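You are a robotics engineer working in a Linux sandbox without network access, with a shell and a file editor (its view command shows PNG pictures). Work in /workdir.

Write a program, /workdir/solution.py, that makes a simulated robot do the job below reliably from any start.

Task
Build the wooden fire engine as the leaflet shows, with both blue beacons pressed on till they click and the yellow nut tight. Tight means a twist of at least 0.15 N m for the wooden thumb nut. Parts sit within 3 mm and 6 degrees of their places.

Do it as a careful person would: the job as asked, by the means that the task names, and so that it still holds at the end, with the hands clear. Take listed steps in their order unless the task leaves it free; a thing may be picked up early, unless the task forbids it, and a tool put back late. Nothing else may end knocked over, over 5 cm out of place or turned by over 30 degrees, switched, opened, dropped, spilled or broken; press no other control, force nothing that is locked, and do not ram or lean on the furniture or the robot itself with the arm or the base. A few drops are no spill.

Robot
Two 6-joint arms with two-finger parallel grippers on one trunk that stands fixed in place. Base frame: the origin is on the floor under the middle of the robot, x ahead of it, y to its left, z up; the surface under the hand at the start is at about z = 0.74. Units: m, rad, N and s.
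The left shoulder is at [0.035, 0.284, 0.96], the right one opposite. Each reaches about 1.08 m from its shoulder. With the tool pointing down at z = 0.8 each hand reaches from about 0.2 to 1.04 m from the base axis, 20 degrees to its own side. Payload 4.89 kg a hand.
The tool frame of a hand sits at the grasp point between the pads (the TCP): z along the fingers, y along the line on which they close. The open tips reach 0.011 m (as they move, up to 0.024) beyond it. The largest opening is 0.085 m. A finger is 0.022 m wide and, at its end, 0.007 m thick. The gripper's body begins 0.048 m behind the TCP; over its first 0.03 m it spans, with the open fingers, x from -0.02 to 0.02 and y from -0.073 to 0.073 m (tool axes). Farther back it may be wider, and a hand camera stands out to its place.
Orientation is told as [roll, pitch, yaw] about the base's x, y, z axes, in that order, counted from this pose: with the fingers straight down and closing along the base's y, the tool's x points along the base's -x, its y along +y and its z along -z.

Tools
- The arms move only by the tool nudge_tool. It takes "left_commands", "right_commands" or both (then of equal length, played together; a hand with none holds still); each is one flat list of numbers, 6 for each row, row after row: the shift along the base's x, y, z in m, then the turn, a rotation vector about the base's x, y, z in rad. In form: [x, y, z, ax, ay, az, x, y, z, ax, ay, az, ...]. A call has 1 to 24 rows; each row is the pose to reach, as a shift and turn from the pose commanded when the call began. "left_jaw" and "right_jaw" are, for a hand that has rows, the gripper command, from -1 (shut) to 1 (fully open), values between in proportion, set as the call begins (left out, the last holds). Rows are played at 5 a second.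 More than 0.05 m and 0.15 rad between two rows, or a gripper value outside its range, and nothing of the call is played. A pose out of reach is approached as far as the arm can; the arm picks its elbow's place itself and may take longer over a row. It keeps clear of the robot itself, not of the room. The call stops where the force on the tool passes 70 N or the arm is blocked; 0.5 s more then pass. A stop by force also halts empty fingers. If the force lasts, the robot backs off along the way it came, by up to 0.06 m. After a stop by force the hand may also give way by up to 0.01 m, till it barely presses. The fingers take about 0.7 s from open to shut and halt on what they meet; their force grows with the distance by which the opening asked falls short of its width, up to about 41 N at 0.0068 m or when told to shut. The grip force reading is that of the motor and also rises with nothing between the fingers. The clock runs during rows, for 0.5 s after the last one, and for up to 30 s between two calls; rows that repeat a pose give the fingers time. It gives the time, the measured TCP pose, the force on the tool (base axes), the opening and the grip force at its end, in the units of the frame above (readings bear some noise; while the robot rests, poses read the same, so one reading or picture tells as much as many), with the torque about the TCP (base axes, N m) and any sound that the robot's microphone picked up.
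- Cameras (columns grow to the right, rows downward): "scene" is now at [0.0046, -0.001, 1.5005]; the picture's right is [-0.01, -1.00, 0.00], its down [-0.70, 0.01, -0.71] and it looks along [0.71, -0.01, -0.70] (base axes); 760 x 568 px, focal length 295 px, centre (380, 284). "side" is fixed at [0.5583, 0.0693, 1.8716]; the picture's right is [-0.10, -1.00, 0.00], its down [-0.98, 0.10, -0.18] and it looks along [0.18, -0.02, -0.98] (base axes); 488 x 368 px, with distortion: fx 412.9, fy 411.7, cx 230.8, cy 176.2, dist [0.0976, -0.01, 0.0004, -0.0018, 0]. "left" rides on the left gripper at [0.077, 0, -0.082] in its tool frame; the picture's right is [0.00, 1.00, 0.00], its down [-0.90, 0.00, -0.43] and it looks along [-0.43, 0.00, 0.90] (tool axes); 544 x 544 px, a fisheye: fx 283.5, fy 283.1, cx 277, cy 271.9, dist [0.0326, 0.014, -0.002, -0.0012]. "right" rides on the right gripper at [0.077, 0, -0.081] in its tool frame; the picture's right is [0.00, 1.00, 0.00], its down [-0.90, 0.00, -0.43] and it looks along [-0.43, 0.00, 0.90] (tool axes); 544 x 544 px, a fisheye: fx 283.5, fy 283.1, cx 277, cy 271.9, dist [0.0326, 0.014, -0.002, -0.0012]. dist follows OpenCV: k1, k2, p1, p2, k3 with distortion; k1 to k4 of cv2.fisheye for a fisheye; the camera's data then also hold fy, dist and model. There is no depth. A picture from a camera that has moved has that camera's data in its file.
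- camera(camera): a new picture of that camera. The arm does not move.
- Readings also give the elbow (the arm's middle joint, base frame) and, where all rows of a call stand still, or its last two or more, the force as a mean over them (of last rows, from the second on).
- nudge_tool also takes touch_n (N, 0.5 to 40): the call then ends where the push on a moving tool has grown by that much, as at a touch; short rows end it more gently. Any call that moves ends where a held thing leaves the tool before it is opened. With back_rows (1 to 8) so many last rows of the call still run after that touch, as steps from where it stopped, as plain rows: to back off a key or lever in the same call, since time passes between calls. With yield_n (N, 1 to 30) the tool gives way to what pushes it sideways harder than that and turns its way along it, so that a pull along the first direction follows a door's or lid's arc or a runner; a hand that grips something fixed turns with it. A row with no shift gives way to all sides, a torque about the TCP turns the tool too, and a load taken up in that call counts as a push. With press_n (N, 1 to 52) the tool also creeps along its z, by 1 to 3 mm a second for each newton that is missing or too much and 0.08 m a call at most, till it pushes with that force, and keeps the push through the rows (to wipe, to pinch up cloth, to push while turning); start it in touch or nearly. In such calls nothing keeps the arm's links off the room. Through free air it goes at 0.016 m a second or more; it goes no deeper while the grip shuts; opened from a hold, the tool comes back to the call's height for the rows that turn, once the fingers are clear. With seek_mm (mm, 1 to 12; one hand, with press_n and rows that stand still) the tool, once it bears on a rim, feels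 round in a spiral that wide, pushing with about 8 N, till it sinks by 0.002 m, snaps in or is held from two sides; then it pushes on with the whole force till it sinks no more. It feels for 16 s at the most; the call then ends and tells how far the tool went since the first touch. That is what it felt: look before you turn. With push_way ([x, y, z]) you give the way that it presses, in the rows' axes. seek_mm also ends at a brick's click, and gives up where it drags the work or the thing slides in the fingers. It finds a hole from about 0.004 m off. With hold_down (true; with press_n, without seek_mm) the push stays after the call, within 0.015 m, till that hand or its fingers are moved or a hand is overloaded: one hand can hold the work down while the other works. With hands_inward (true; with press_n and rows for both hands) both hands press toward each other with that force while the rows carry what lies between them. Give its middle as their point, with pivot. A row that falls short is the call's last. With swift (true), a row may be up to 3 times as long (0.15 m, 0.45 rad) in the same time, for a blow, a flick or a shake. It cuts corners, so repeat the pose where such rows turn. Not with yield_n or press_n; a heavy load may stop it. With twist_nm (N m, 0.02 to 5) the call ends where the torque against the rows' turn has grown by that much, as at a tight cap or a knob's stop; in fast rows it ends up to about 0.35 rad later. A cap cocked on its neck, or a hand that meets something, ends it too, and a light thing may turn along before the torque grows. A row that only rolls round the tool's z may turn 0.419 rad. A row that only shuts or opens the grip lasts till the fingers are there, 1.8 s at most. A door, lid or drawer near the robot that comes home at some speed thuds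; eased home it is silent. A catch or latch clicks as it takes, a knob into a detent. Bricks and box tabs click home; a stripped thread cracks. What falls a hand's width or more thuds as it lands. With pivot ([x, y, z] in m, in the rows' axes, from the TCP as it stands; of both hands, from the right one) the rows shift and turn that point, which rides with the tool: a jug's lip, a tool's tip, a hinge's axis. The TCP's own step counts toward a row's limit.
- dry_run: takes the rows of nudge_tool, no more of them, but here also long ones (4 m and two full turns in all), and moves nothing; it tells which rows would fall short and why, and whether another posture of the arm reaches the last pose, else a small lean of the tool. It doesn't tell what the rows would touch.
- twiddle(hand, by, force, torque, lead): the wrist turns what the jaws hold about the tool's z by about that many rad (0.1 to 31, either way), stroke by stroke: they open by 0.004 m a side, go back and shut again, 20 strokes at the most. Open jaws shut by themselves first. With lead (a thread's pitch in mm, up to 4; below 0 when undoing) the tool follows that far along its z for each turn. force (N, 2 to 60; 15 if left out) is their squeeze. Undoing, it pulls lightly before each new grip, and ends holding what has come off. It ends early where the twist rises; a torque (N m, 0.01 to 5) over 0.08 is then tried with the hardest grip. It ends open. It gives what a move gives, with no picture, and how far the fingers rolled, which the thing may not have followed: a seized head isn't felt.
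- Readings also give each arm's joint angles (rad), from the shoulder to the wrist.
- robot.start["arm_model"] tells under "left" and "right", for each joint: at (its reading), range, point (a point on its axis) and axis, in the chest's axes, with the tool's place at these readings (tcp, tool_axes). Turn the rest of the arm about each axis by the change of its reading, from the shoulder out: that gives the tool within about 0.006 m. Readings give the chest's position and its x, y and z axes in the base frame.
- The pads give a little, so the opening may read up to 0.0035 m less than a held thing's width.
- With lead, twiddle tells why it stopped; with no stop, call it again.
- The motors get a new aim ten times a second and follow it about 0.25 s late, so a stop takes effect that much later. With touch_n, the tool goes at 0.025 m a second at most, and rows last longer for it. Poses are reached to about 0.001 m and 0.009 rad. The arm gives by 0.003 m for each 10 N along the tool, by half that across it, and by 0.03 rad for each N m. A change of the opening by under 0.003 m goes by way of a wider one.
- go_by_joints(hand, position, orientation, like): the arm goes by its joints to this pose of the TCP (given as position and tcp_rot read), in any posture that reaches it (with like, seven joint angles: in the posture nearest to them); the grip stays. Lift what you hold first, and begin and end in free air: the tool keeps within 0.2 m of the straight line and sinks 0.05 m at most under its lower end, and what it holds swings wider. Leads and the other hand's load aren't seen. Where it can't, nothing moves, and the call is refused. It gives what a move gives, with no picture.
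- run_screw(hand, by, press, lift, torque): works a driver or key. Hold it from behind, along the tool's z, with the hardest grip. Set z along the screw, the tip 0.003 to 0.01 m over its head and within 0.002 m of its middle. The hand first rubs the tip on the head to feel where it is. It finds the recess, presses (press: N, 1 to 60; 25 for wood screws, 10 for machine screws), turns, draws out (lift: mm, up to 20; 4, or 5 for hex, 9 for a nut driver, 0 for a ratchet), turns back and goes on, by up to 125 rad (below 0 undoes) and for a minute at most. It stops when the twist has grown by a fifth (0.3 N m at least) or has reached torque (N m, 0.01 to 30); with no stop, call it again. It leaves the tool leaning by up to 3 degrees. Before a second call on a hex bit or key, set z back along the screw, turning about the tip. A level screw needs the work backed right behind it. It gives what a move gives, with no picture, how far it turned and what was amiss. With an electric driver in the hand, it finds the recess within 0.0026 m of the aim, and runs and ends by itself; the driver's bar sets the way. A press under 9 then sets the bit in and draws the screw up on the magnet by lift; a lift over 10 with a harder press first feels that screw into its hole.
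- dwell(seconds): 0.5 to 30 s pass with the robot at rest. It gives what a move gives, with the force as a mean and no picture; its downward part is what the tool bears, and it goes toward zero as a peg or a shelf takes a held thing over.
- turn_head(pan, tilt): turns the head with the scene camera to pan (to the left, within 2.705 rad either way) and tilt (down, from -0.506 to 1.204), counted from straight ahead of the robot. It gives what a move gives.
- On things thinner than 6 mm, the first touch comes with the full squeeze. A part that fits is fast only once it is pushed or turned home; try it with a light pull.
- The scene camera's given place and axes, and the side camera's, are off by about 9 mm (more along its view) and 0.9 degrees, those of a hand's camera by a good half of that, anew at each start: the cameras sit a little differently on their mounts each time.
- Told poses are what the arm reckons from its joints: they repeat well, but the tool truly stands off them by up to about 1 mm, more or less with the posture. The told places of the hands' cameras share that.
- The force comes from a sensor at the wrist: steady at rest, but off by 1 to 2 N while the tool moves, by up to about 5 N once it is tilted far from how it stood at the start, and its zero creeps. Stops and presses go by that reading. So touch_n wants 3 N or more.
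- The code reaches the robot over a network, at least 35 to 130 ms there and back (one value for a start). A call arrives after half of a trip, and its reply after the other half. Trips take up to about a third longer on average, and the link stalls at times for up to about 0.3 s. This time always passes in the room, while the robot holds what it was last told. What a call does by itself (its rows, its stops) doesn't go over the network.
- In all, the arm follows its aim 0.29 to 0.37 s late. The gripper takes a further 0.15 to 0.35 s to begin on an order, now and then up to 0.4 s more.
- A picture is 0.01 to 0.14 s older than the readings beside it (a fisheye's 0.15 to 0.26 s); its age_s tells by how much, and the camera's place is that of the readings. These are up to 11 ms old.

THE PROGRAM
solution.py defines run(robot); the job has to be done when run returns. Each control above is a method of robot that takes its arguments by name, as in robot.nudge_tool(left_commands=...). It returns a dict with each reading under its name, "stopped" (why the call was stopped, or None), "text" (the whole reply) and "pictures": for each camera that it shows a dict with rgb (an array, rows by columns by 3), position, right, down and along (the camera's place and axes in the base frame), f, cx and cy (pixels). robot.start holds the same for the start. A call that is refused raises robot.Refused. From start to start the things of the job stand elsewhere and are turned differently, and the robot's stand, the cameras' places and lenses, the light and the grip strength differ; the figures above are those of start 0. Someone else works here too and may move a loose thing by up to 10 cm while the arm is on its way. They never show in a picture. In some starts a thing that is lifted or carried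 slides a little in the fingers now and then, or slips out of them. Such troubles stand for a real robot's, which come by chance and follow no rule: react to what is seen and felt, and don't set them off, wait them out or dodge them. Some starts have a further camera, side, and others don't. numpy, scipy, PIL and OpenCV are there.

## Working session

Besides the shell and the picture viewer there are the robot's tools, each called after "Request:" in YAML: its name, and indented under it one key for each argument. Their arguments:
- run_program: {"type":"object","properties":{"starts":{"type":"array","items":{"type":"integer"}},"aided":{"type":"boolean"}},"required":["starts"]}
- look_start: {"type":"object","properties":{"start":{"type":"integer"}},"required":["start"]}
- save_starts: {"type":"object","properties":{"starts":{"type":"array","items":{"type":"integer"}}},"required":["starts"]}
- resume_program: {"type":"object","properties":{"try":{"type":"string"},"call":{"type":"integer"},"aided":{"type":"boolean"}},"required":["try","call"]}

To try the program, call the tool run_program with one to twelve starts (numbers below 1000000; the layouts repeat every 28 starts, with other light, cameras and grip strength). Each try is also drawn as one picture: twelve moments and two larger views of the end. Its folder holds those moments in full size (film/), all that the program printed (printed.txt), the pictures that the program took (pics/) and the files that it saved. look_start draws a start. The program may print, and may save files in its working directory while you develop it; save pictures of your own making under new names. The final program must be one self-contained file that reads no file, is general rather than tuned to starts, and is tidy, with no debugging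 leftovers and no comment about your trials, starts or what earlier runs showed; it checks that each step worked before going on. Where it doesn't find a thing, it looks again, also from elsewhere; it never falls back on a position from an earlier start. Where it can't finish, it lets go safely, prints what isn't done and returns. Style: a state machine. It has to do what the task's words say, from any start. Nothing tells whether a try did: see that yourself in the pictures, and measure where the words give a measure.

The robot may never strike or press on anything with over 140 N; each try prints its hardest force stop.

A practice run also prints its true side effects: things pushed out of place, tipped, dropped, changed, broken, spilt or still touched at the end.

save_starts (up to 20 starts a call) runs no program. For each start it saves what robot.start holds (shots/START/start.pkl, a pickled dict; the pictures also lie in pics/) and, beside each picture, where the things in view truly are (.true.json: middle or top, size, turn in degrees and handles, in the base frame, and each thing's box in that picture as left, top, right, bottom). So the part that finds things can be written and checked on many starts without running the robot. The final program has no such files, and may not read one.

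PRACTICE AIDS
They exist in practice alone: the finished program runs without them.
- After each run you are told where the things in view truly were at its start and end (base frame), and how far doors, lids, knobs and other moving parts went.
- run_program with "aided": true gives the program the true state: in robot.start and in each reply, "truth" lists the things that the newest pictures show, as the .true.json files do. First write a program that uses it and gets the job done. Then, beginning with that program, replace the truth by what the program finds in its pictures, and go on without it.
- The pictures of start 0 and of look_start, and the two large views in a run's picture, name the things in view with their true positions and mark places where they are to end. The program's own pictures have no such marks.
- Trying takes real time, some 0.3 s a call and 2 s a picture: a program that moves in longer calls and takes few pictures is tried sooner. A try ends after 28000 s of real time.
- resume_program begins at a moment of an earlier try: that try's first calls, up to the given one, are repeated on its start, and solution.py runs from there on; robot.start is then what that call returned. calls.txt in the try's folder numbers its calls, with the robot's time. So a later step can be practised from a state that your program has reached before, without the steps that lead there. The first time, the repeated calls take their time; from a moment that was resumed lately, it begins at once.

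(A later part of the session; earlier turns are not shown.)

Request:
run_program:
  starts: [224,225,226,227,228,230,231,232,241,249]
  aided: false

```text
start 224: the program ran to its end; ended at 1613 s after 720 calls; force stops 0; side effects: none; picture: runs/033_start224/film.png
truly, at the start (base frame, m): fire engine chassis middle [0.826, -0.006, 0.808], turned -92.0 degrees; cab block middle [0.798, 0.219, 0.753], turned 16.0 degrees; cab wall middle [0.992, -0.001, 0.759], turned 22.0 degrees; cab roof middle [0.943, 0.345, 0.745], turned 60.0 degrees; firefighter figure middle [0.907, 0.238, 0.77], turned -180.0 degrees; firefighter figure middle [0.616, -0.288, 0.77], turned -145.0 degrees; water tank block middle [0.88, -0.224, 0.758], turned 104.0 degrees; locker block middle [0.709, -0.073, 0.758], turned 101.0 degrees; deck board middle [0.893, -0.378, 0.745], turned 119.0 degrees; ladder rest middle [0.662, 0.087, 0.747], turned 54.0 degrees; turntable ring middle [0.794, -0.234, 0.747], turned 156.0 degrees; toy ladder middle [0.748, 0.062, 0.746], turned -107.0 degrees; hose reel middle [0.688, -0.207, 0.753], turned -169.0 degrees; blue beacon middle [0.762, 0.339, 0.75], turned 82.0 degrees; blue beacon middle [0.678, 0.369, 0.75], turned -94.0 degrees; wooden thumb nut middle [0.688, 0.282, 0.748], turned 163.0 degrees
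truly, at the end (base frame, m): fire engine chassis middle [0.826, -0.01, 0.808], turned -92.0 degrees; cab block middle [0.831, 0.098, 0.789], turned -92.0 degrees; cab wall middle [0.83, 0.077, 0.821], turned 87.0 degrees; cab roof middle [0.83, 0.088, 0.845], turned -92.0 degrees; firefighter figure middle [0.831, 0.114, 0.806], turned 178.0 degrees; firefighter figure middle [0.821, -0.145, 0.792], turned -163.0 degrees; water tank block middle [0.828, 0.015, 0.794], turned 88.0 degrees; locker block middle [0.825, -0.053, 0.794], turned 88.0 degrees; deck board middle [0.826, -0.019, 0.817], turned 88.0 degrees; ladder rest middle [0.828, 0.033, 0.829], turned 87.0 degrees; turntable ring middle [0.824, -0.071, 0.829], turned 154.0 degrees; toy ladder middle [0.826, -0.019, 0.842], turned -93.0 degrees; hose reel middle [0.822, -0.109, 0.789], turned -170.0 degrees; blue beacon middle [0.846, 0.077, 0.862], turned 80.0 degrees; blue beacon middle [0.814, 0.078, 0.862], turned -97.0 degrees; wooden thumb nut middle [0.824, -0.071, 0.856], turned 128.0 degrees
step 3: the cab wall isn't where it was
The fire engine is built.
1:0 2:0 >wall 3:0 4:0 5:-0 6:-0 7:0 8:1 9:0 10:0 11:-0 >ladder 12:-0 13:7 T-0.03 T-0.00 T-0.05 T-0.04 T-0.01 T0.01 T0.03 T0.27 14:-0 15:1 cpu 118

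start 225: the program ran to its end; ended at 1621 s after 721 calls; force stops 0; side effects: none; picture: runs/033_start225/film.png
truly, at the start (base frame, m): fire engine chassis middle [0.865, 0.08, 0.808], turned -90.0 degrees; cab block middle [0.808, 0.303, 0.753], turned -116.0 degrees; cab wall middle [0.696, 0.362, 0.759], turned -107.0 degrees; cab roof middle [0.815, 0.083, 0.745], turned 72.0 degrees; firefighter figure middle [0.694, 0.256, 0.77], turned 108.0 degrees; firefighter figure middle [0.965, -0.052, 0.77], turned 16.0 degrees; water tank block middle [0.939, -0.152, 0.758], turned 41.0 degrees; locker block middle [0.685, -0.128, 0.758], turned 7.0 degrees; deck board middle [0.67, -0.279, 0.745], turned 113.0 degrees; ladder rest middle [1.035, 0.462, 0.747], turned -178.0 degrees; turntable ring middle [0.93, -0.256, 0.747], turned -145.0 degrees; toy ladder middle [0.679, -0.023, 0.746], turned 13.0 degrees; hose reel middle [0.71, 0.167, 0.753], turned -1.0 degrees; blue beacon middle [0.778, 0.545, 0.75], turned -26.0 degrees; blue beacon middle [0.938, 0.245, 0.75], turned 145.0 degrees; wooden thumb nut middle [0.88, 0.487, 0.748], turned 21.0 degrees
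truly, at the end (base frame, m): fire engine chassis middle [0.868, 0.078, 0.808], turned -89.0 degrees; cab block middle [0.866, 0.185, 0.789], turned -89.0 degrees; cab wall middle [0.866, 0.165, 0.821], turned -89.0 degrees; cab roof middle [0.866, 0.177, 0.845], turned -89.0 degrees; firefighter figure middle [0.864, 0.201, 0.806], turned 110.0 degrees; firefighter figure middle [0.872, -0.056, 0.792], turned 78.0 degrees; water tank block middle [0.868, 0.103, 0.794], turned 92.0 degrees; locker block middle [0.87, 0.034, 0.794], turned 92.0 degrees; deck board middle [0.869, 0.069, 0.817], turned 91.0 degrees; ladder rest middle [0.867, 0.12, 0.829], turned -89.0 degrees; turntable ring middle [0.87, 0.017, 0.829], turned -144.0 degrees; toy ladder middle [0.869, 0.069, 0.842], turned 92.0 degrees; hose reel middle [0.87, -0.021, 0.789], turned 0.0 degrees; blue beacon middle [0.882, 0.166, 0.862], turned -22.0 degrees; blue beacon middle [0.85, 0.165, 0.862], turned 57.0 degrees; wooden thumb nut middle [0.87, 0.017, 0.856], turned 9.0 degrees
The fire engine is built.
1:0 2:-0 3:0 >roof 4:0 5:0 6:-0 7:0 8:-0 9:1 10:-0 11:-0 12:0 13:7 T0.00 T0.01 T-0.01 T0.03 T0.01 T-0.01 T0.02 T0.27 14:-0 15:-1 cpu 84

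start 226: the program ran to its end; ended at 1668 s after 710 calls; force stops 0; side effects: none; picture: runs/033_start226/film.png
truly, at the start (base frame, m): fire engine chassis middle [0.865, -0.12, 0.808], turned -90.0 degrees; cab block middle [0.898, 0.098, 0.753], turned -48.0 degrees; cab wall middle [0.737, -0.057, 0.759], turned 167.0 degrees; cab roof middle [0.838, 0.249, 0.745], turned 93.0 degrees; firefighter figure middle [0.732, 0.098, 0.77], turned 45.0 degrees; firefighter figure middle [0.655, 0.003, 0.77], turned 18.0 degrees; water tank block middle [0.709, -0.181, 0.758], turned -58.0 degrees; locker block middle [0.978, -0.251, 0.758], turned 73.0 degrees; deck board middle [0.882, -0.391, 0.745], turned -123.0 degrees; ladder rest middle [0.653, 0.114, 0.747], turned -13.0 degrees; turntable ring middle [0.692, -0.263, 0.747], turned 94.0 degrees; toy ladder middle [0.969, -0.115, 0.746], turned 114.0 degrees; hose reel middle [0.69, -0.486, 0.753], turned -164.0 degrees; blue beacon middle [0.991, 0.211, 0.75], turned 28.0 degrees; blue beacon middle [0.976, 0.098, 0.75], turned 46.0 degrees; wooden thumb nut middle [0.795, 0.326, 0.748], turned -19.0 degrees
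truly, at the end (base frame, m): fire engine chassis middle [0.866, -0.113, 0.808], turned -90.0 degrees; cab block middle [0.865, -0.005, 0.789], turned -89.0 degrees; cab wall middle [0.866, -0.025, 0.821], turned 90.0 degrees; cab roof middle [0.865, -0.014, 0.845], turned -90.0 degrees; firefighter figure middle [0.868, -0.247, 0.792], turned 0.0 degrees; firefighter figure middle [0.865, 0.011, 0.806], turned 18.0 degrees; water tank block middle [0.866, -0.087, 0.794], turned -90.0 degrees; locker block middle [0.866, -0.156, 0.794], turned 90.0 degrees; deck board middle [0.867, -0.122, 0.817], turned -89.0 degrees; ladder rest middle [0.866, -0.07, 0.829], turned -90.0 degrees; turntable ring middle [0.867, -0.174, 0.829], turned 94.0 degrees; toy ladder middle [0.867, -0.122, 0.842], turned 90.0 degrees; hose reel middle [0.867, -0.212, 0.789], turned -156.0 degrees; blue beacon middle [0.881, -0.025, 0.862], turned 15.0 degrees; blue beacon middle [0.849, -0.025, 0.862], turned 75.0 degrees; wooden thumb nut middle [0.867, -0.174, 0.856], turned -53.0 degrees
The fire engine is built.
1:0 2:1 3:0 4:0 5:0 6:0 7:0 8:2 9:0 10:-0 11:-0 >ladder 12:0 13:7 T-0.02 T0.02 T0.01 T0.02 T0.02 T0.02 T0.01 T0.26 14:1 15:1 cpu 89

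start 227: the program ran to its end; ended at 1584 s after 695 calls; force stops 0; side effects: none; picture: runs/033_start227/film.png
truly, at the start (base frame, m): fire engine chassis middle [0.865, -0.12, 0.808], turned -90.0 degrees; cab block middle [0.723, -0.005, 0.753], turned -75.0 degrees; cab wall middle [0.743, 0.217, 0.759], turned -165.0 degrees; cab roof middle [0.936, 0.096, 0.745], turned -121.0 degrees; firefighter figure middle [0.797, 0.005, 0.77], turned -120.0 degrees; firefighter figure middle [0.981, -0.428, 0.77], turned -130.0 degrees; water tank block middle [0.732, -0.46, 0.758], turned 140.0 degrees; locker block middle [0.815, -0.596, 0.758], turned -32.0 degrees; deck board middle [0.896, -0.318, 0.745], turned 178.0 degrees; ladder rest middle [0.779, 0.337, 0.747], turned -115.0 degrees; turntable ring middle [0.881, -0.416, 0.747], turned -151.0 degrees; toy ladder middle [0.774, -0.149, 0.746], turned 161.0 degrees; hose reel middle [0.644, -0.334, 0.753], turned 159.0 degrees; blue beacon middle [0.793, 0.261, 0.75], turned 75.0 degrees; blue beacon middle [0.69, 0.215, 0.75], turned -91.0 degrees; wooden thumb nut middle [0.63, 0.06, 0.748], turned -166.0 degrees
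truly, at the end (base frame, m): fire engine chassis middle [0.864, -0.121, 0.808], turned -90.0 degrees; cab block middle [0.865, -0.013, 0.789], turned -91.0 degrees; cab wall middle [0.864, -0.033, 0.821], turned -91.0 degrees; cab roof middle [0.864, -0.022, 0.845], turned -91.0 degrees; firefighter figure middle [0.864, 0.003, 0.806], turned 164.0 degrees; firefighter figure middle [0.864, -0.255, 0.792], turned -175.0 degrees; water tank block middle [0.864, -0.096, 0.794], turned 90.0 degrees; locker block middle [0.864, -0.164, 0.794], turned -91.0 degrees; deck board middle [0.864, -0.13, 0.817], turned 89.0 degrees; ladder rest middle [0.865, -0.078, 0.829], turned -90.0 degrees; turntable ring middle [0.864, -0.183, 0.829], turned -159.0 degrees; toy ladder middle [0.864, -0.13, 0.842], turned 90.0 degrees; hose reel middle [0.864, -0.22, 0.789], turned 157.0 degrees; blue beacon middle [0.849, -0.033, 0.862], turned 62.0 degrees; blue beacon middle [0.881, -0.033, 0.862], turned -92.0 degrees; wooden thumb nut middle [0.864, -0.182, 0.856], turned -169.0 degrees
The fire engine is built.
1:0 2:2 3:-0 4:0 5:0 6:0 7:-0 8:2 9:1 10:-0 11:-0 12:-0 13:7 T0.00 T-0.02 T-0.01 T0.00 T-0.03 T-0.02 T-0.00 T0.28 14:-0 15:-0 cpu 77

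start 228: the program ran to its end; ended at 1947 s after 865 calls; force stops 0; side effects: none; picture: runs/033_start228/film.png
truly, at the start (base frame, m): fire engine chassis middle [0.871, 0.044, 0.808], turned -90.0 degrees; cab block middle [0.665, 0.019, 0.753], turned 61.0 degrees; cab wall middle [0.825, 0.239, 0.759], turned -58.0 degrees; cab roof middle [0.694, 0.431, 0.745], turned -19.0 degrees; firefighter figure middle [0.925, 0.509, 0.77], turned -135.0 degrees; firefighter figure middle [0.958, -0.121, 0.77], turned 154.0 degrees; water tank block middle [0.74, -0.292, 0.758], turned 111.0 degrees; locker block middle [0.755, -0.079, 0.758], turned 12.0 degrees; deck board middle [0.898, -0.365, 0.745], turned 75.0 degrees; ladder rest middle [1.031, 0.344, 0.747], turned -106.0 degrees; turntable ring middle [0.959, -0.003, 0.747], turned 111.0 degrees; toy ladder middle [0.79, 0.066, 0.746], turned -137.0 degrees; hose reel middle [0.828, -0.221, 0.753], turned 160.0 degrees; blue beacon middle [0.765, 0.308, 0.75], turned 71.0 degrees; blue beacon middle [0.72, 0.361, 0.75], turned 164.0 degrees; wooden thumb nut middle [0.734, 0.189, 0.748], turned -101.0 degrees
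truly, at the end (base frame, m): fire engine chassis middle [0.874, 0.059, 0.808], turned -88.0 degrees; cab block middle [0.871, 0.166, 0.789], turned -88.0 degrees; cab wall middle [0.872, 0.146, 0.821], turned -88.0 degrees; cab roof middle [0.871, 0.157, 0.845], turned -88.0 degrees; firefighter figure middle [0.87, 0.182, 0.806], turned -133.0 degrees; firefighter figure middle [0.877, -0.076, 0.792], turned -160.0 degrees; water tank block middle [0.873, 0.083, 0.794], turned 92.0 degrees; locker block middle [0.876, 0.015, 0.794], turned -88.0 degrees; deck board middle [0.874, 0.049, 0.817], turned 92.0 degrees; ladder rest middle [0.872, 0.101, 0.829], turned -88.0 degrees; turntable ring middle [0.876, -0.003, 0.829], turned 115.0 degrees; toy ladder middle [0.875, 0.049, 0.842], turned 92.0 degrees; hose reel middle [0.876, -0.04, 0.789], turned 159.0 degrees; blue beacon middle [0.855, 0.146, 0.862], turned 72.0 degrees; blue beacon middle [0.887, 0.147, 0.862], turned 165.0 degrees; wooden thumb nut middle [0.876, -0.003, 0.856], turned -108.0 degrees
step 7: the water tank isn't where it was
step 9: the turntable ring isn't where it was
The fire engine is built.
1:0 2:0 3:0 4:-0 5:0 6:-0 7:0 8:-0 >ring 9:1 >rest 10:1 >ring 11:-0 12:-0 13:7 T-0.01 T-0.05 T-0.00 T0.02 T-0.02 T0.04 T0.03 T-0.06 T0.02 T-0.05 T-0.03 T0.01 T0.01 T-0.03 T-0.02 T0.01 T-0.03 T0.07 T0.25 14:0 15:1 cpu 119

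start 230: the program ran to its end; ended at 1636 s after 721 calls; force stops 0; side effects: none; picture: runs/033_start230/film.png
truly, at the start (base frame, m): fire engine chassis middle [0.865, -0.12, 0.808], turned -90.0 degrees; cab block middle [1.014, 0.155, 0.753], turned 116.0 degrees; cab wall middle [0.745, 0.078, 0.759], turned 3.0 degrees; cab roof middle [0.704, 0.179, 0.745], turned -36.0 degrees; firefighter figure middle [0.998, 0.067, 0.77], turned 152.0 degrees; firefighter figure middle [0.802, -0.013, 0.77], turned 69.0 degrees; water tank block middle [0.644, -0.54, 0.758], turned 144.0 degrees; locker block middle [0.934, -0.34, 0.758], turned -54.0 degrees; deck board middle [0.928, -0.539, 0.745], turned -69.0 degrees; ladder rest middle [0.803, 0.219, 0.747], turned -26.0 degrees; turntable ring middle [0.776, -0.477, 0.747], turned -135.0 degrees; toy ladder middle [0.729, -0.186, 0.746], turned 64.0 degrees; hose reel middle [0.81, -0.409, 0.753], turned 74.0 degrees; blue beacon middle [0.715, 0.012, 0.75], turned 95.0 degrees; blue beacon middle [0.731, -0.082, 0.75], turned 38.0 degrees; wooden thumb nut middle [0.958, 0.255, 0.748], turned 165.0 degrees
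truly, at the end (base frame, m): fire engine chassis middle [0.868, -0.116, 0.808], turned -89.0 degrees; cab block middle [0.865, -0.008, 0.789], turned -89.0 degrees; cab wall middle [0.867, -0.029, 0.821], turned 91.0 degrees; cab roof middle [0.866, -0.018, 0.845], turned -89.0 degrees; firefighter figure middle [0.872, -0.251, 0.792], turned 94.0 degrees; firefighter figure middle [0.865, 0.007, 0.806], turned -20.0 degrees; water tank block middle [0.867, -0.091, 0.794], turned 91.0 degrees; locker block middle [0.869, -0.16, 0.794], turned -89.0 degrees; deck board middle [0.869, -0.125, 0.817], turned -89.0 degrees; ladder rest middle [0.868, -0.074, 0.829], turned -89.0 degrees; turntable ring middle [0.87, -0.178, 0.829], turned -133.0 degrees; toy ladder middle [0.869, -0.125, 0.842], turned 91.0 degrees; hose reel middle [0.87, -0.216, 0.789], turned 68.0 degrees; blue beacon middle [0.882, -0.028, 0.862], turned 97.0 degrees; blue beacon middle [0.85, -0.029, 0.862], turned 54.0 degrees; wooden thumb nut middle [0.87, -0.178, 0.856], turned 126.0 degrees
The fire engine is built.
>block 1:0 2:0 3:-0 4:0 5:-0 6:0 7:-0 8:0 9:1 10:0 11:-0 12:0 13:7 T-0.01 T0.01 T-0.03 T0.04 T0.00 T-0.01 T-0.00 T0.36 14:3 >firefighter 15:1 cpu 97

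start 231: the program ran to its end; ended at 2710 s after 1080 calls; force stops 0; side effects: none; picture: runs/033_start231/film.png
truly, at the start (base frame, m): fire engine chassis middle [0.865, 0.03, 0.808], turned -90.0 degrees; cab block middle [0.674, 0.341, 0.753], turned -125.0 degrees; cab wall middle [0.691, 0.196, 0.759], turned 92.0 degrees; cab roof middle [0.857, 0.454, 0.745], turned -59.0 degrees; firefighter figure middle [0.934, 0.182, 0.77], turned 45.0 degrees; firefighter figure middle [0.76, -0.095, 0.77], turned 37.0 degrees; water tank block middle [0.676, 0.038, 0.758], turned 65.0 degrees; locker block middle [0.866, -0.177, 0.758], turned 95.0 degrees; deck board middle [0.72, -0.297, 0.745], turned 123.0 degrees; ladder rest middle [0.834, 0.33, 0.747], turned 99.0 degrees; turntable ring middle [0.689, -0.056, 0.747], turned -8.0 degrees; toy ladder middle [0.764, 0.032, 0.746], turned -85.0 degrees; hose reel middle [0.837, -0.287, 0.753], turned 117.0 degrees; blue beacon middle [0.763, 0.168, 0.75], turned -167.0 degrees; blue beacon middle [1.034, 0.483, 0.75], turned 28.0 degrees; wooden thumb nut middle [0.94, 0.045, 0.748], turned 1.0 degrees
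truly, at the end (base frame, m): fire engine chassis middle [0.867, 0.027, 0.808], turned -89.0 degrees; cab block middle [0.866, 0.134, 0.789], turned -89.0 degrees; cab wall middle [0.866, 0.114, 0.821], turned 91.0 degrees; cab roof middle [0.866, 0.125, 0.845], turned -89.0 degrees; firefighter figure middle [0.869, -0.108, 0.792], turned 60.0 degrees; firefighter figure middle [0.865, 0.151, 0.806], turned 38.0 degrees; water tank block middle [0.867, 0.052, 0.794], turned 91.0 degrees; locker block middle [0.868, -0.016, 0.794], turned 91.0 degrees; deck board middle [0.868, 0.017, 0.817], turned 91.0 degrees; ladder rest middle [0.867, 0.069, 0.829], turned 91.0 degrees; turntable ring middle [0.868, -0.035, 0.829], turned -7.0 degrees; toy ladder middle [0.868, 0.017, 0.842], turned -89.0 degrees; hose reel middle [0.868, -0.072, 0.789], turned 112.0 degrees; blue beacon middle [0.882, 0.115, 0.862], turned -165.0 degrees; blue beacon middle [0.85, 0.114, 0.862], turned -42.0 degrees; wooden thumb nut middle [0.868, -0.034, 0.856], turned 69.0 degrees
step 1: the cab block slipped out of the fingers
step 6: the beacon slipped out of the fingers
step 9: the deck board slipped out of the fingers
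step 10: the nut isn't where it was
step 10: no proper hold on the nut
step 10: no proper hold on the nut
step 10: no proper hold on the nut
step 10: no proper hold on the nut
step 10: no proper hold on the nut
step 10: no proper hold on the nut
step 10: no proper hold on the nut
step 10: no proper hold on the nut
step 12: the nut isn't where it was
step 12: no proper hold on the nut
step 12: no proper hold on the nut
step 12: no proper hold on the nut
step 12: no proper hold on the nut
step 12: no proper hold on the nut
step 12: no proper hold on the nut
The fire engine is built.
missing['turntable ring'] 1:0 2:1 3:0 4:-0 5:0 >beacon 6:1 7:0 8:1 9:-0 >nut >nut >nut >nut >nut >nut >nut >nut >nut 10:-0 11:0 >nut >nut >nut >nut >nut >nut >nut >nut 12:0 13:7 T-0.03 T-0.01 T-0.02 T-0.03 T-0.01 T-0.00 T-0.04 T0.29 14:-0 15:0 cpu 272

start 232: the program ran to its end; ended at 1628 s after 719 calls; force stops 0; side effects: none; picture: runs/033_start232/film.png
truly, at the start (base frame, m): fire engine chassis middle [0.865, 0.08, 0.808], turned -90.0 degrees; cab block middle [0.72, 0.32, 0.753], turned -93.0 degrees; cab wall middle [0.832, 0.546, 0.759], turned -152.0 degrees; cab roof middle [0.925, 0.486, 0.745], turned 106.0 degrees; firefighter figure middle [0.791, 0.295, 0.77], turned -114.0 degrees; firefighter figure middle [0.658, -0.213, 0.77], turned 129.0 degrees; water tank block middle [0.957, 0.097, 0.758], turned 67.0 degrees; locker block middle [0.957, -0.355, 0.758], turned 124.0 degrees; deck board middle [0.994, -0.221, 0.745], turned 4.0 degrees; ladder rest middle [0.802, 0.054, 0.747], turned -129.0 degrees; turntable ring middle [0.739, -0.271, 0.747], turned -140.0 degrees; toy ladder middle [0.707, -0.071, 0.746], turned 21.0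 degrees; hose reel middle [0.874, -0.211, 0.753], turned 101.0 degrees; blue beacon middle [0.702, 0.068, 0.75], turned 167.0 degrees; blue beacon middle [0.645, 0.206, 0.75], turned 150.0 degrees; wooden thumb nut middle [0.796, 0.36, 0.748], turned -64.0 degrees
truly, at the end (base frame, m): fire engine chassis middle [0.868, 0.083, 0.808], turned -89.0 degrees; cab block middle [0.866, 0.19, 0.789], turned -89.0 degrees; cab wall middle [0.866, 0.17, 0.821], turned -89.0 degrees; cab roof middle [0.865, 0.182, 0.845], turned -89.0 degrees; firefighter figure middle [0.87, -0.052, 0.792], turned -142.0 degrees; firefighter figure middle [0.865, 0.207, 0.806], turned 130.0 degrees; water tank block middle [0.868, 0.108, 0.794], turned 91.0 degrees; locker block middle [0.868, 0.04, 0.794], turned -88.0 degrees; deck board middle [0.867, 0.074, 0.817], turned 91.0 degrees; ladder rest middle [0.867, 0.126, 0.829], turned -89.0 degrees; turntable ring middle [0.869, 0.022, 0.829], turned -140.0 degrees; toy ladder middle [0.868, 0.074, 0.842], turned 91.0 degrees; hose reel middle [0.869, -0.016, 0.789], turned 104.0 degrees; blue beacon middle [0.85, 0.17, 0.862], turned 166.0 degrees; blue beacon middle [0.882, 0.171, 0.862], turned 152.0 degrees; wooden thumb nut middle [0.869, 0.022, 0.856], turned -51.0 degrees
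The fire engine is built.
1:0 2:1 3:0 4:0 5:0 6:0 7:0 8:0 9:0 >rest 10:-0 11:-0 12:0 13:7 T-0.02 T0.01 T0.02 T0.02 T-0.00 T-0.03 T0.01 T0.25 14:-0 15:-0 cpu 88

start 241: the program ran to its end; ended at 1672 s after 732 calls; force stops 0; side effects: none; picture: runs/033_start241/film.png
truly, at the start (base frame, m): fire engine chassis middle [0.829, 0.035, 0.808], turned -96.0 degrees; cab block middle [0.883, 0.306, 0.753], turned 105.0 degrees; cab wall middle [0.889, 0.539, 0.759], turned 122.0 degrees; cab roof middle [1.009, 0.479, 0.745], turned 146.0 degrees; firefighter figure middle [0.797, 0.32, 0.77], turned 148.0 degrees; firefighter figure middle [0.946, 0.116, 0.77], turned 26.0 degrees; water tank block middle [0.953, -0.288, 0.758], turned 163.0 degrees; locker block middle [0.833, -0.27, 0.758], turned -46.0 degrees; deck board middle [0.934, -0.001, 0.745], turned 82.0 degrees; ladder rest middle [0.675, 0.223, 0.747], turned 152.0 degrees; turntable ring middle [0.65, 0.051, 0.747], turned -79.0 degrees; toy ladder middle [0.752, -0.081, 0.746], turned -101.0 degrees; hose reel middle [0.68, -0.216, 0.753], turned -79.0 degrees; blue beacon middle [0.912, 0.189, 0.75], turned -96.0 degrees; blue beacon middle [0.679, 0.436, 0.75], turned -7.0 degrees; wooden thumb nut middle [0.959, 0.247, 0.748], turned 35.0 degrees
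truly, at the end (base frame, m): fire engine chassis middle [0.83, 0.039, 0.808], turned -95.0 degrees; cab block middle [0.84, 0.146, 0.789], turned -96.0 degrees; cab wall middle [0.839, 0.125, 0.821], turned 85.0 degrees; cab roof middle [0.839, 0.136, 0.845], turned -95.0 degrees; firefighter figure middle [0.842, 0.161, 0.806], turned 143.0 degrees; firefighter figure middle [0.818, -0.096, 0.792], turned -25.0 degrees; water tank block middle [0.833, 0.063, 0.794], turned -96.0 degrees; locker block middle [0.826, -0.005, 0.794], turned -95.0 degrees; deck board middle [0.829, 0.029, 0.817], turned 85.0 degrees; ladder rest middle [0.835, 0.081, 0.829], turned 85.0 degrees; turntable ring middle [0.825, -0.023, 0.829], turned -72.0 degrees; toy ladder middle [0.83, 0.029, 0.842], turned -95.0 degrees; hose reel middle [0.821, -0.06, 0.789], turned -83.0 degrees; blue beacon middle [0.822, 0.127, 0.862], turned -173.0 degrees; blue beacon middle [0.854, 0.124, 0.862], turned -14.0 degrees; wooden thumb nut middle [0.824, -0.023, 0.856], turned 64.0 degrees
step 4: the cab roof slipped out of the fingers
The fire engine is built.
1:-0 2:0 3:-0 4:-0 5:0 6:-1 7:0 8:3 9:0 10:-0 11:0 >ladder 12:-0 13:7 T0.01 T0.01 T0.02 T0.01 T0.01 T0.01 T-0.00 T0.23 14:0 15:0 cpu 114

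start 249: the program ran to its end; ended at 1543 s after 704 calls; force stops 0; side effects: none; picture: runs/033_start249/film.png
truly, at the start (base frame, m): fire engine chassis middle [0.865, -0.07, 0.808], turned -90.0 degrees; cab block middle [0.975, 0.004, 0.753], turned -89.0 degrees; cab wall middle [0.704, 0.281, 0.759], turned 16.0 degrees; cab roof middle [0.758, 0.085, 0.745], turned -7.0 degrees; firefighter figure middle [0.67, 0.147, 0.77], turned 175.0 degrees; firefighter figure middle [0.713, -0.22, 0.77], turned 28.0 degrees; water tank block middle [0.967, -0.24, 0.758], turned -69.0 degrees; locker block middle [0.945, -0.37, 0.758], turned 83.0 degrees; deck board middle [0.801, -0.453, 0.745], turned 66.0 degrees; ladder rest middle [0.993, 0.276, 0.747], turned -147.0 degrees; turntable ring middle [0.776, -0.228, 0.747], turned 174.0 degrees; toy ladder middle [0.735, -0.05, 0.746], turned 63.0 degrees; hose reel middle [0.739, -0.345, 0.753], turned -1.0 degrees; blue beacon middle [0.677, 0.193, 0.75], turned -4.0 degrees; blue beacon middle [0.627, -0.014, 0.75], turned -39.0 degrees; wooden thumb nut middle [0.923, 0.146, 0.748], turned -43.0 degrees
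truly, at the end (base frame, m): fire engine chassis middle [0.867, -0.065, 0.808], turned -89.0 degrees; cab block middle [0.866, 0.042, 0.789], turned -90.0 degrees; cab wall middle [0.866, 0.022, 0.821], turned 91.0 degrees; cab roof middle [0.866, 0.033, 0.845], turned -89.0 degrees; firefighter figure middle [0.866, 0.057, 0.806], turned 176.0 degrees; firefighter figure middle [0.869, -0.199, 0.792], turned 59.0 degrees; water tank block middle [0.867, -0.041, 0.794], turned 91.0 degrees; locker block middle [0.868, -0.109, 0.794], turned 91.0 degrees; deck board middle [0.868, -0.075, 0.817], turned 91.0 degrees; ladder rest middle [0.867, -0.024, 0.829], turned 91.0 degrees; turntable ring middle [0.868, -0.127, 0.829], turned 174.0 degrees; toy ladder middle [0.868, -0.075, 0.842], turned 90.0 degrees; hose reel middle [0.869, -0.165, 0.789], turned -1.0 degrees; blue beacon middle [0.85, 0.022, 0.862], turned -4.0 degrees; blue beacon middle [0.882, 0.022, 0.862], turned -38.0 degrees; wooden thumb nut middle [0.868, -0.127, 0.856], turned 6.0 degrees
step 1: the cab block has shifted
The fire engine is built.
>block 1:0 2:1 3:0 4:-0 5:0 6:0 7:0 8:1 9:0 10:-0 11:-0 12:0 13:7 T-0.02 T0.01 T-0.01 T0.00 T-0.02 T0.01 T-0.00 T0.27 14:-0 15:0 cpu 96
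```

```bash
cd /workdir && ls && wc -l src/*.py && cat mk lg && ls runs | tail -15
```

```text
dev
lg
mk
old
pics
runs
shots
solution.py
src
start0
   564 src/a_geometry.py
   250 src/b_vision.py
   345 src/c_search.py
   364 src/d_planner.py
   257 src/e_world.py
    63 src/f_rig.py
   499 src/g_builder.py
  2342 total
#!/bin/bash
# mk            : dev build;  mk RUN N [extra.py] : dev build resuming;  mk final : clean build
cd /workdir
if [ "$1" = final ]; then cat src/[a-g]_*.py | grep -v '# DEV' > solution.py
else cat src/[a-g]_*.py dev/harness.py > solution.py
  [ -n "$1" ] && echo "RESUME = ('$1', $2)" >> solution.py
  [ -n "$3" ] && cat $3 >> solution.py
fi
OMP_NUM_THREADS=1 python -c "exec(open('solution.py').read())"
#!/bin/bash
# lg RUN STEP : compact log of one step
awk -v s=$2 '/^== /{on=($4==s)} on' /workdir/runs/$1*/log.txt | sed -E 's/ T \[[^]]*\]//; s/stopped in row ([0-9]+) \((left|right) hand\): the force on the tool changed.{0,20}/TOUCH\1/; s/ cpu [0-9]+//; s/ +/ /g; s/\[ /[/g; s/,//g'
031_start217
031_start219
031_start221
031_start223
032_start212
033_start224
033_start225
033_start226
033_start227
033_start228
033_start230
033_start231
033_start232
033_start241
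033_start249
```

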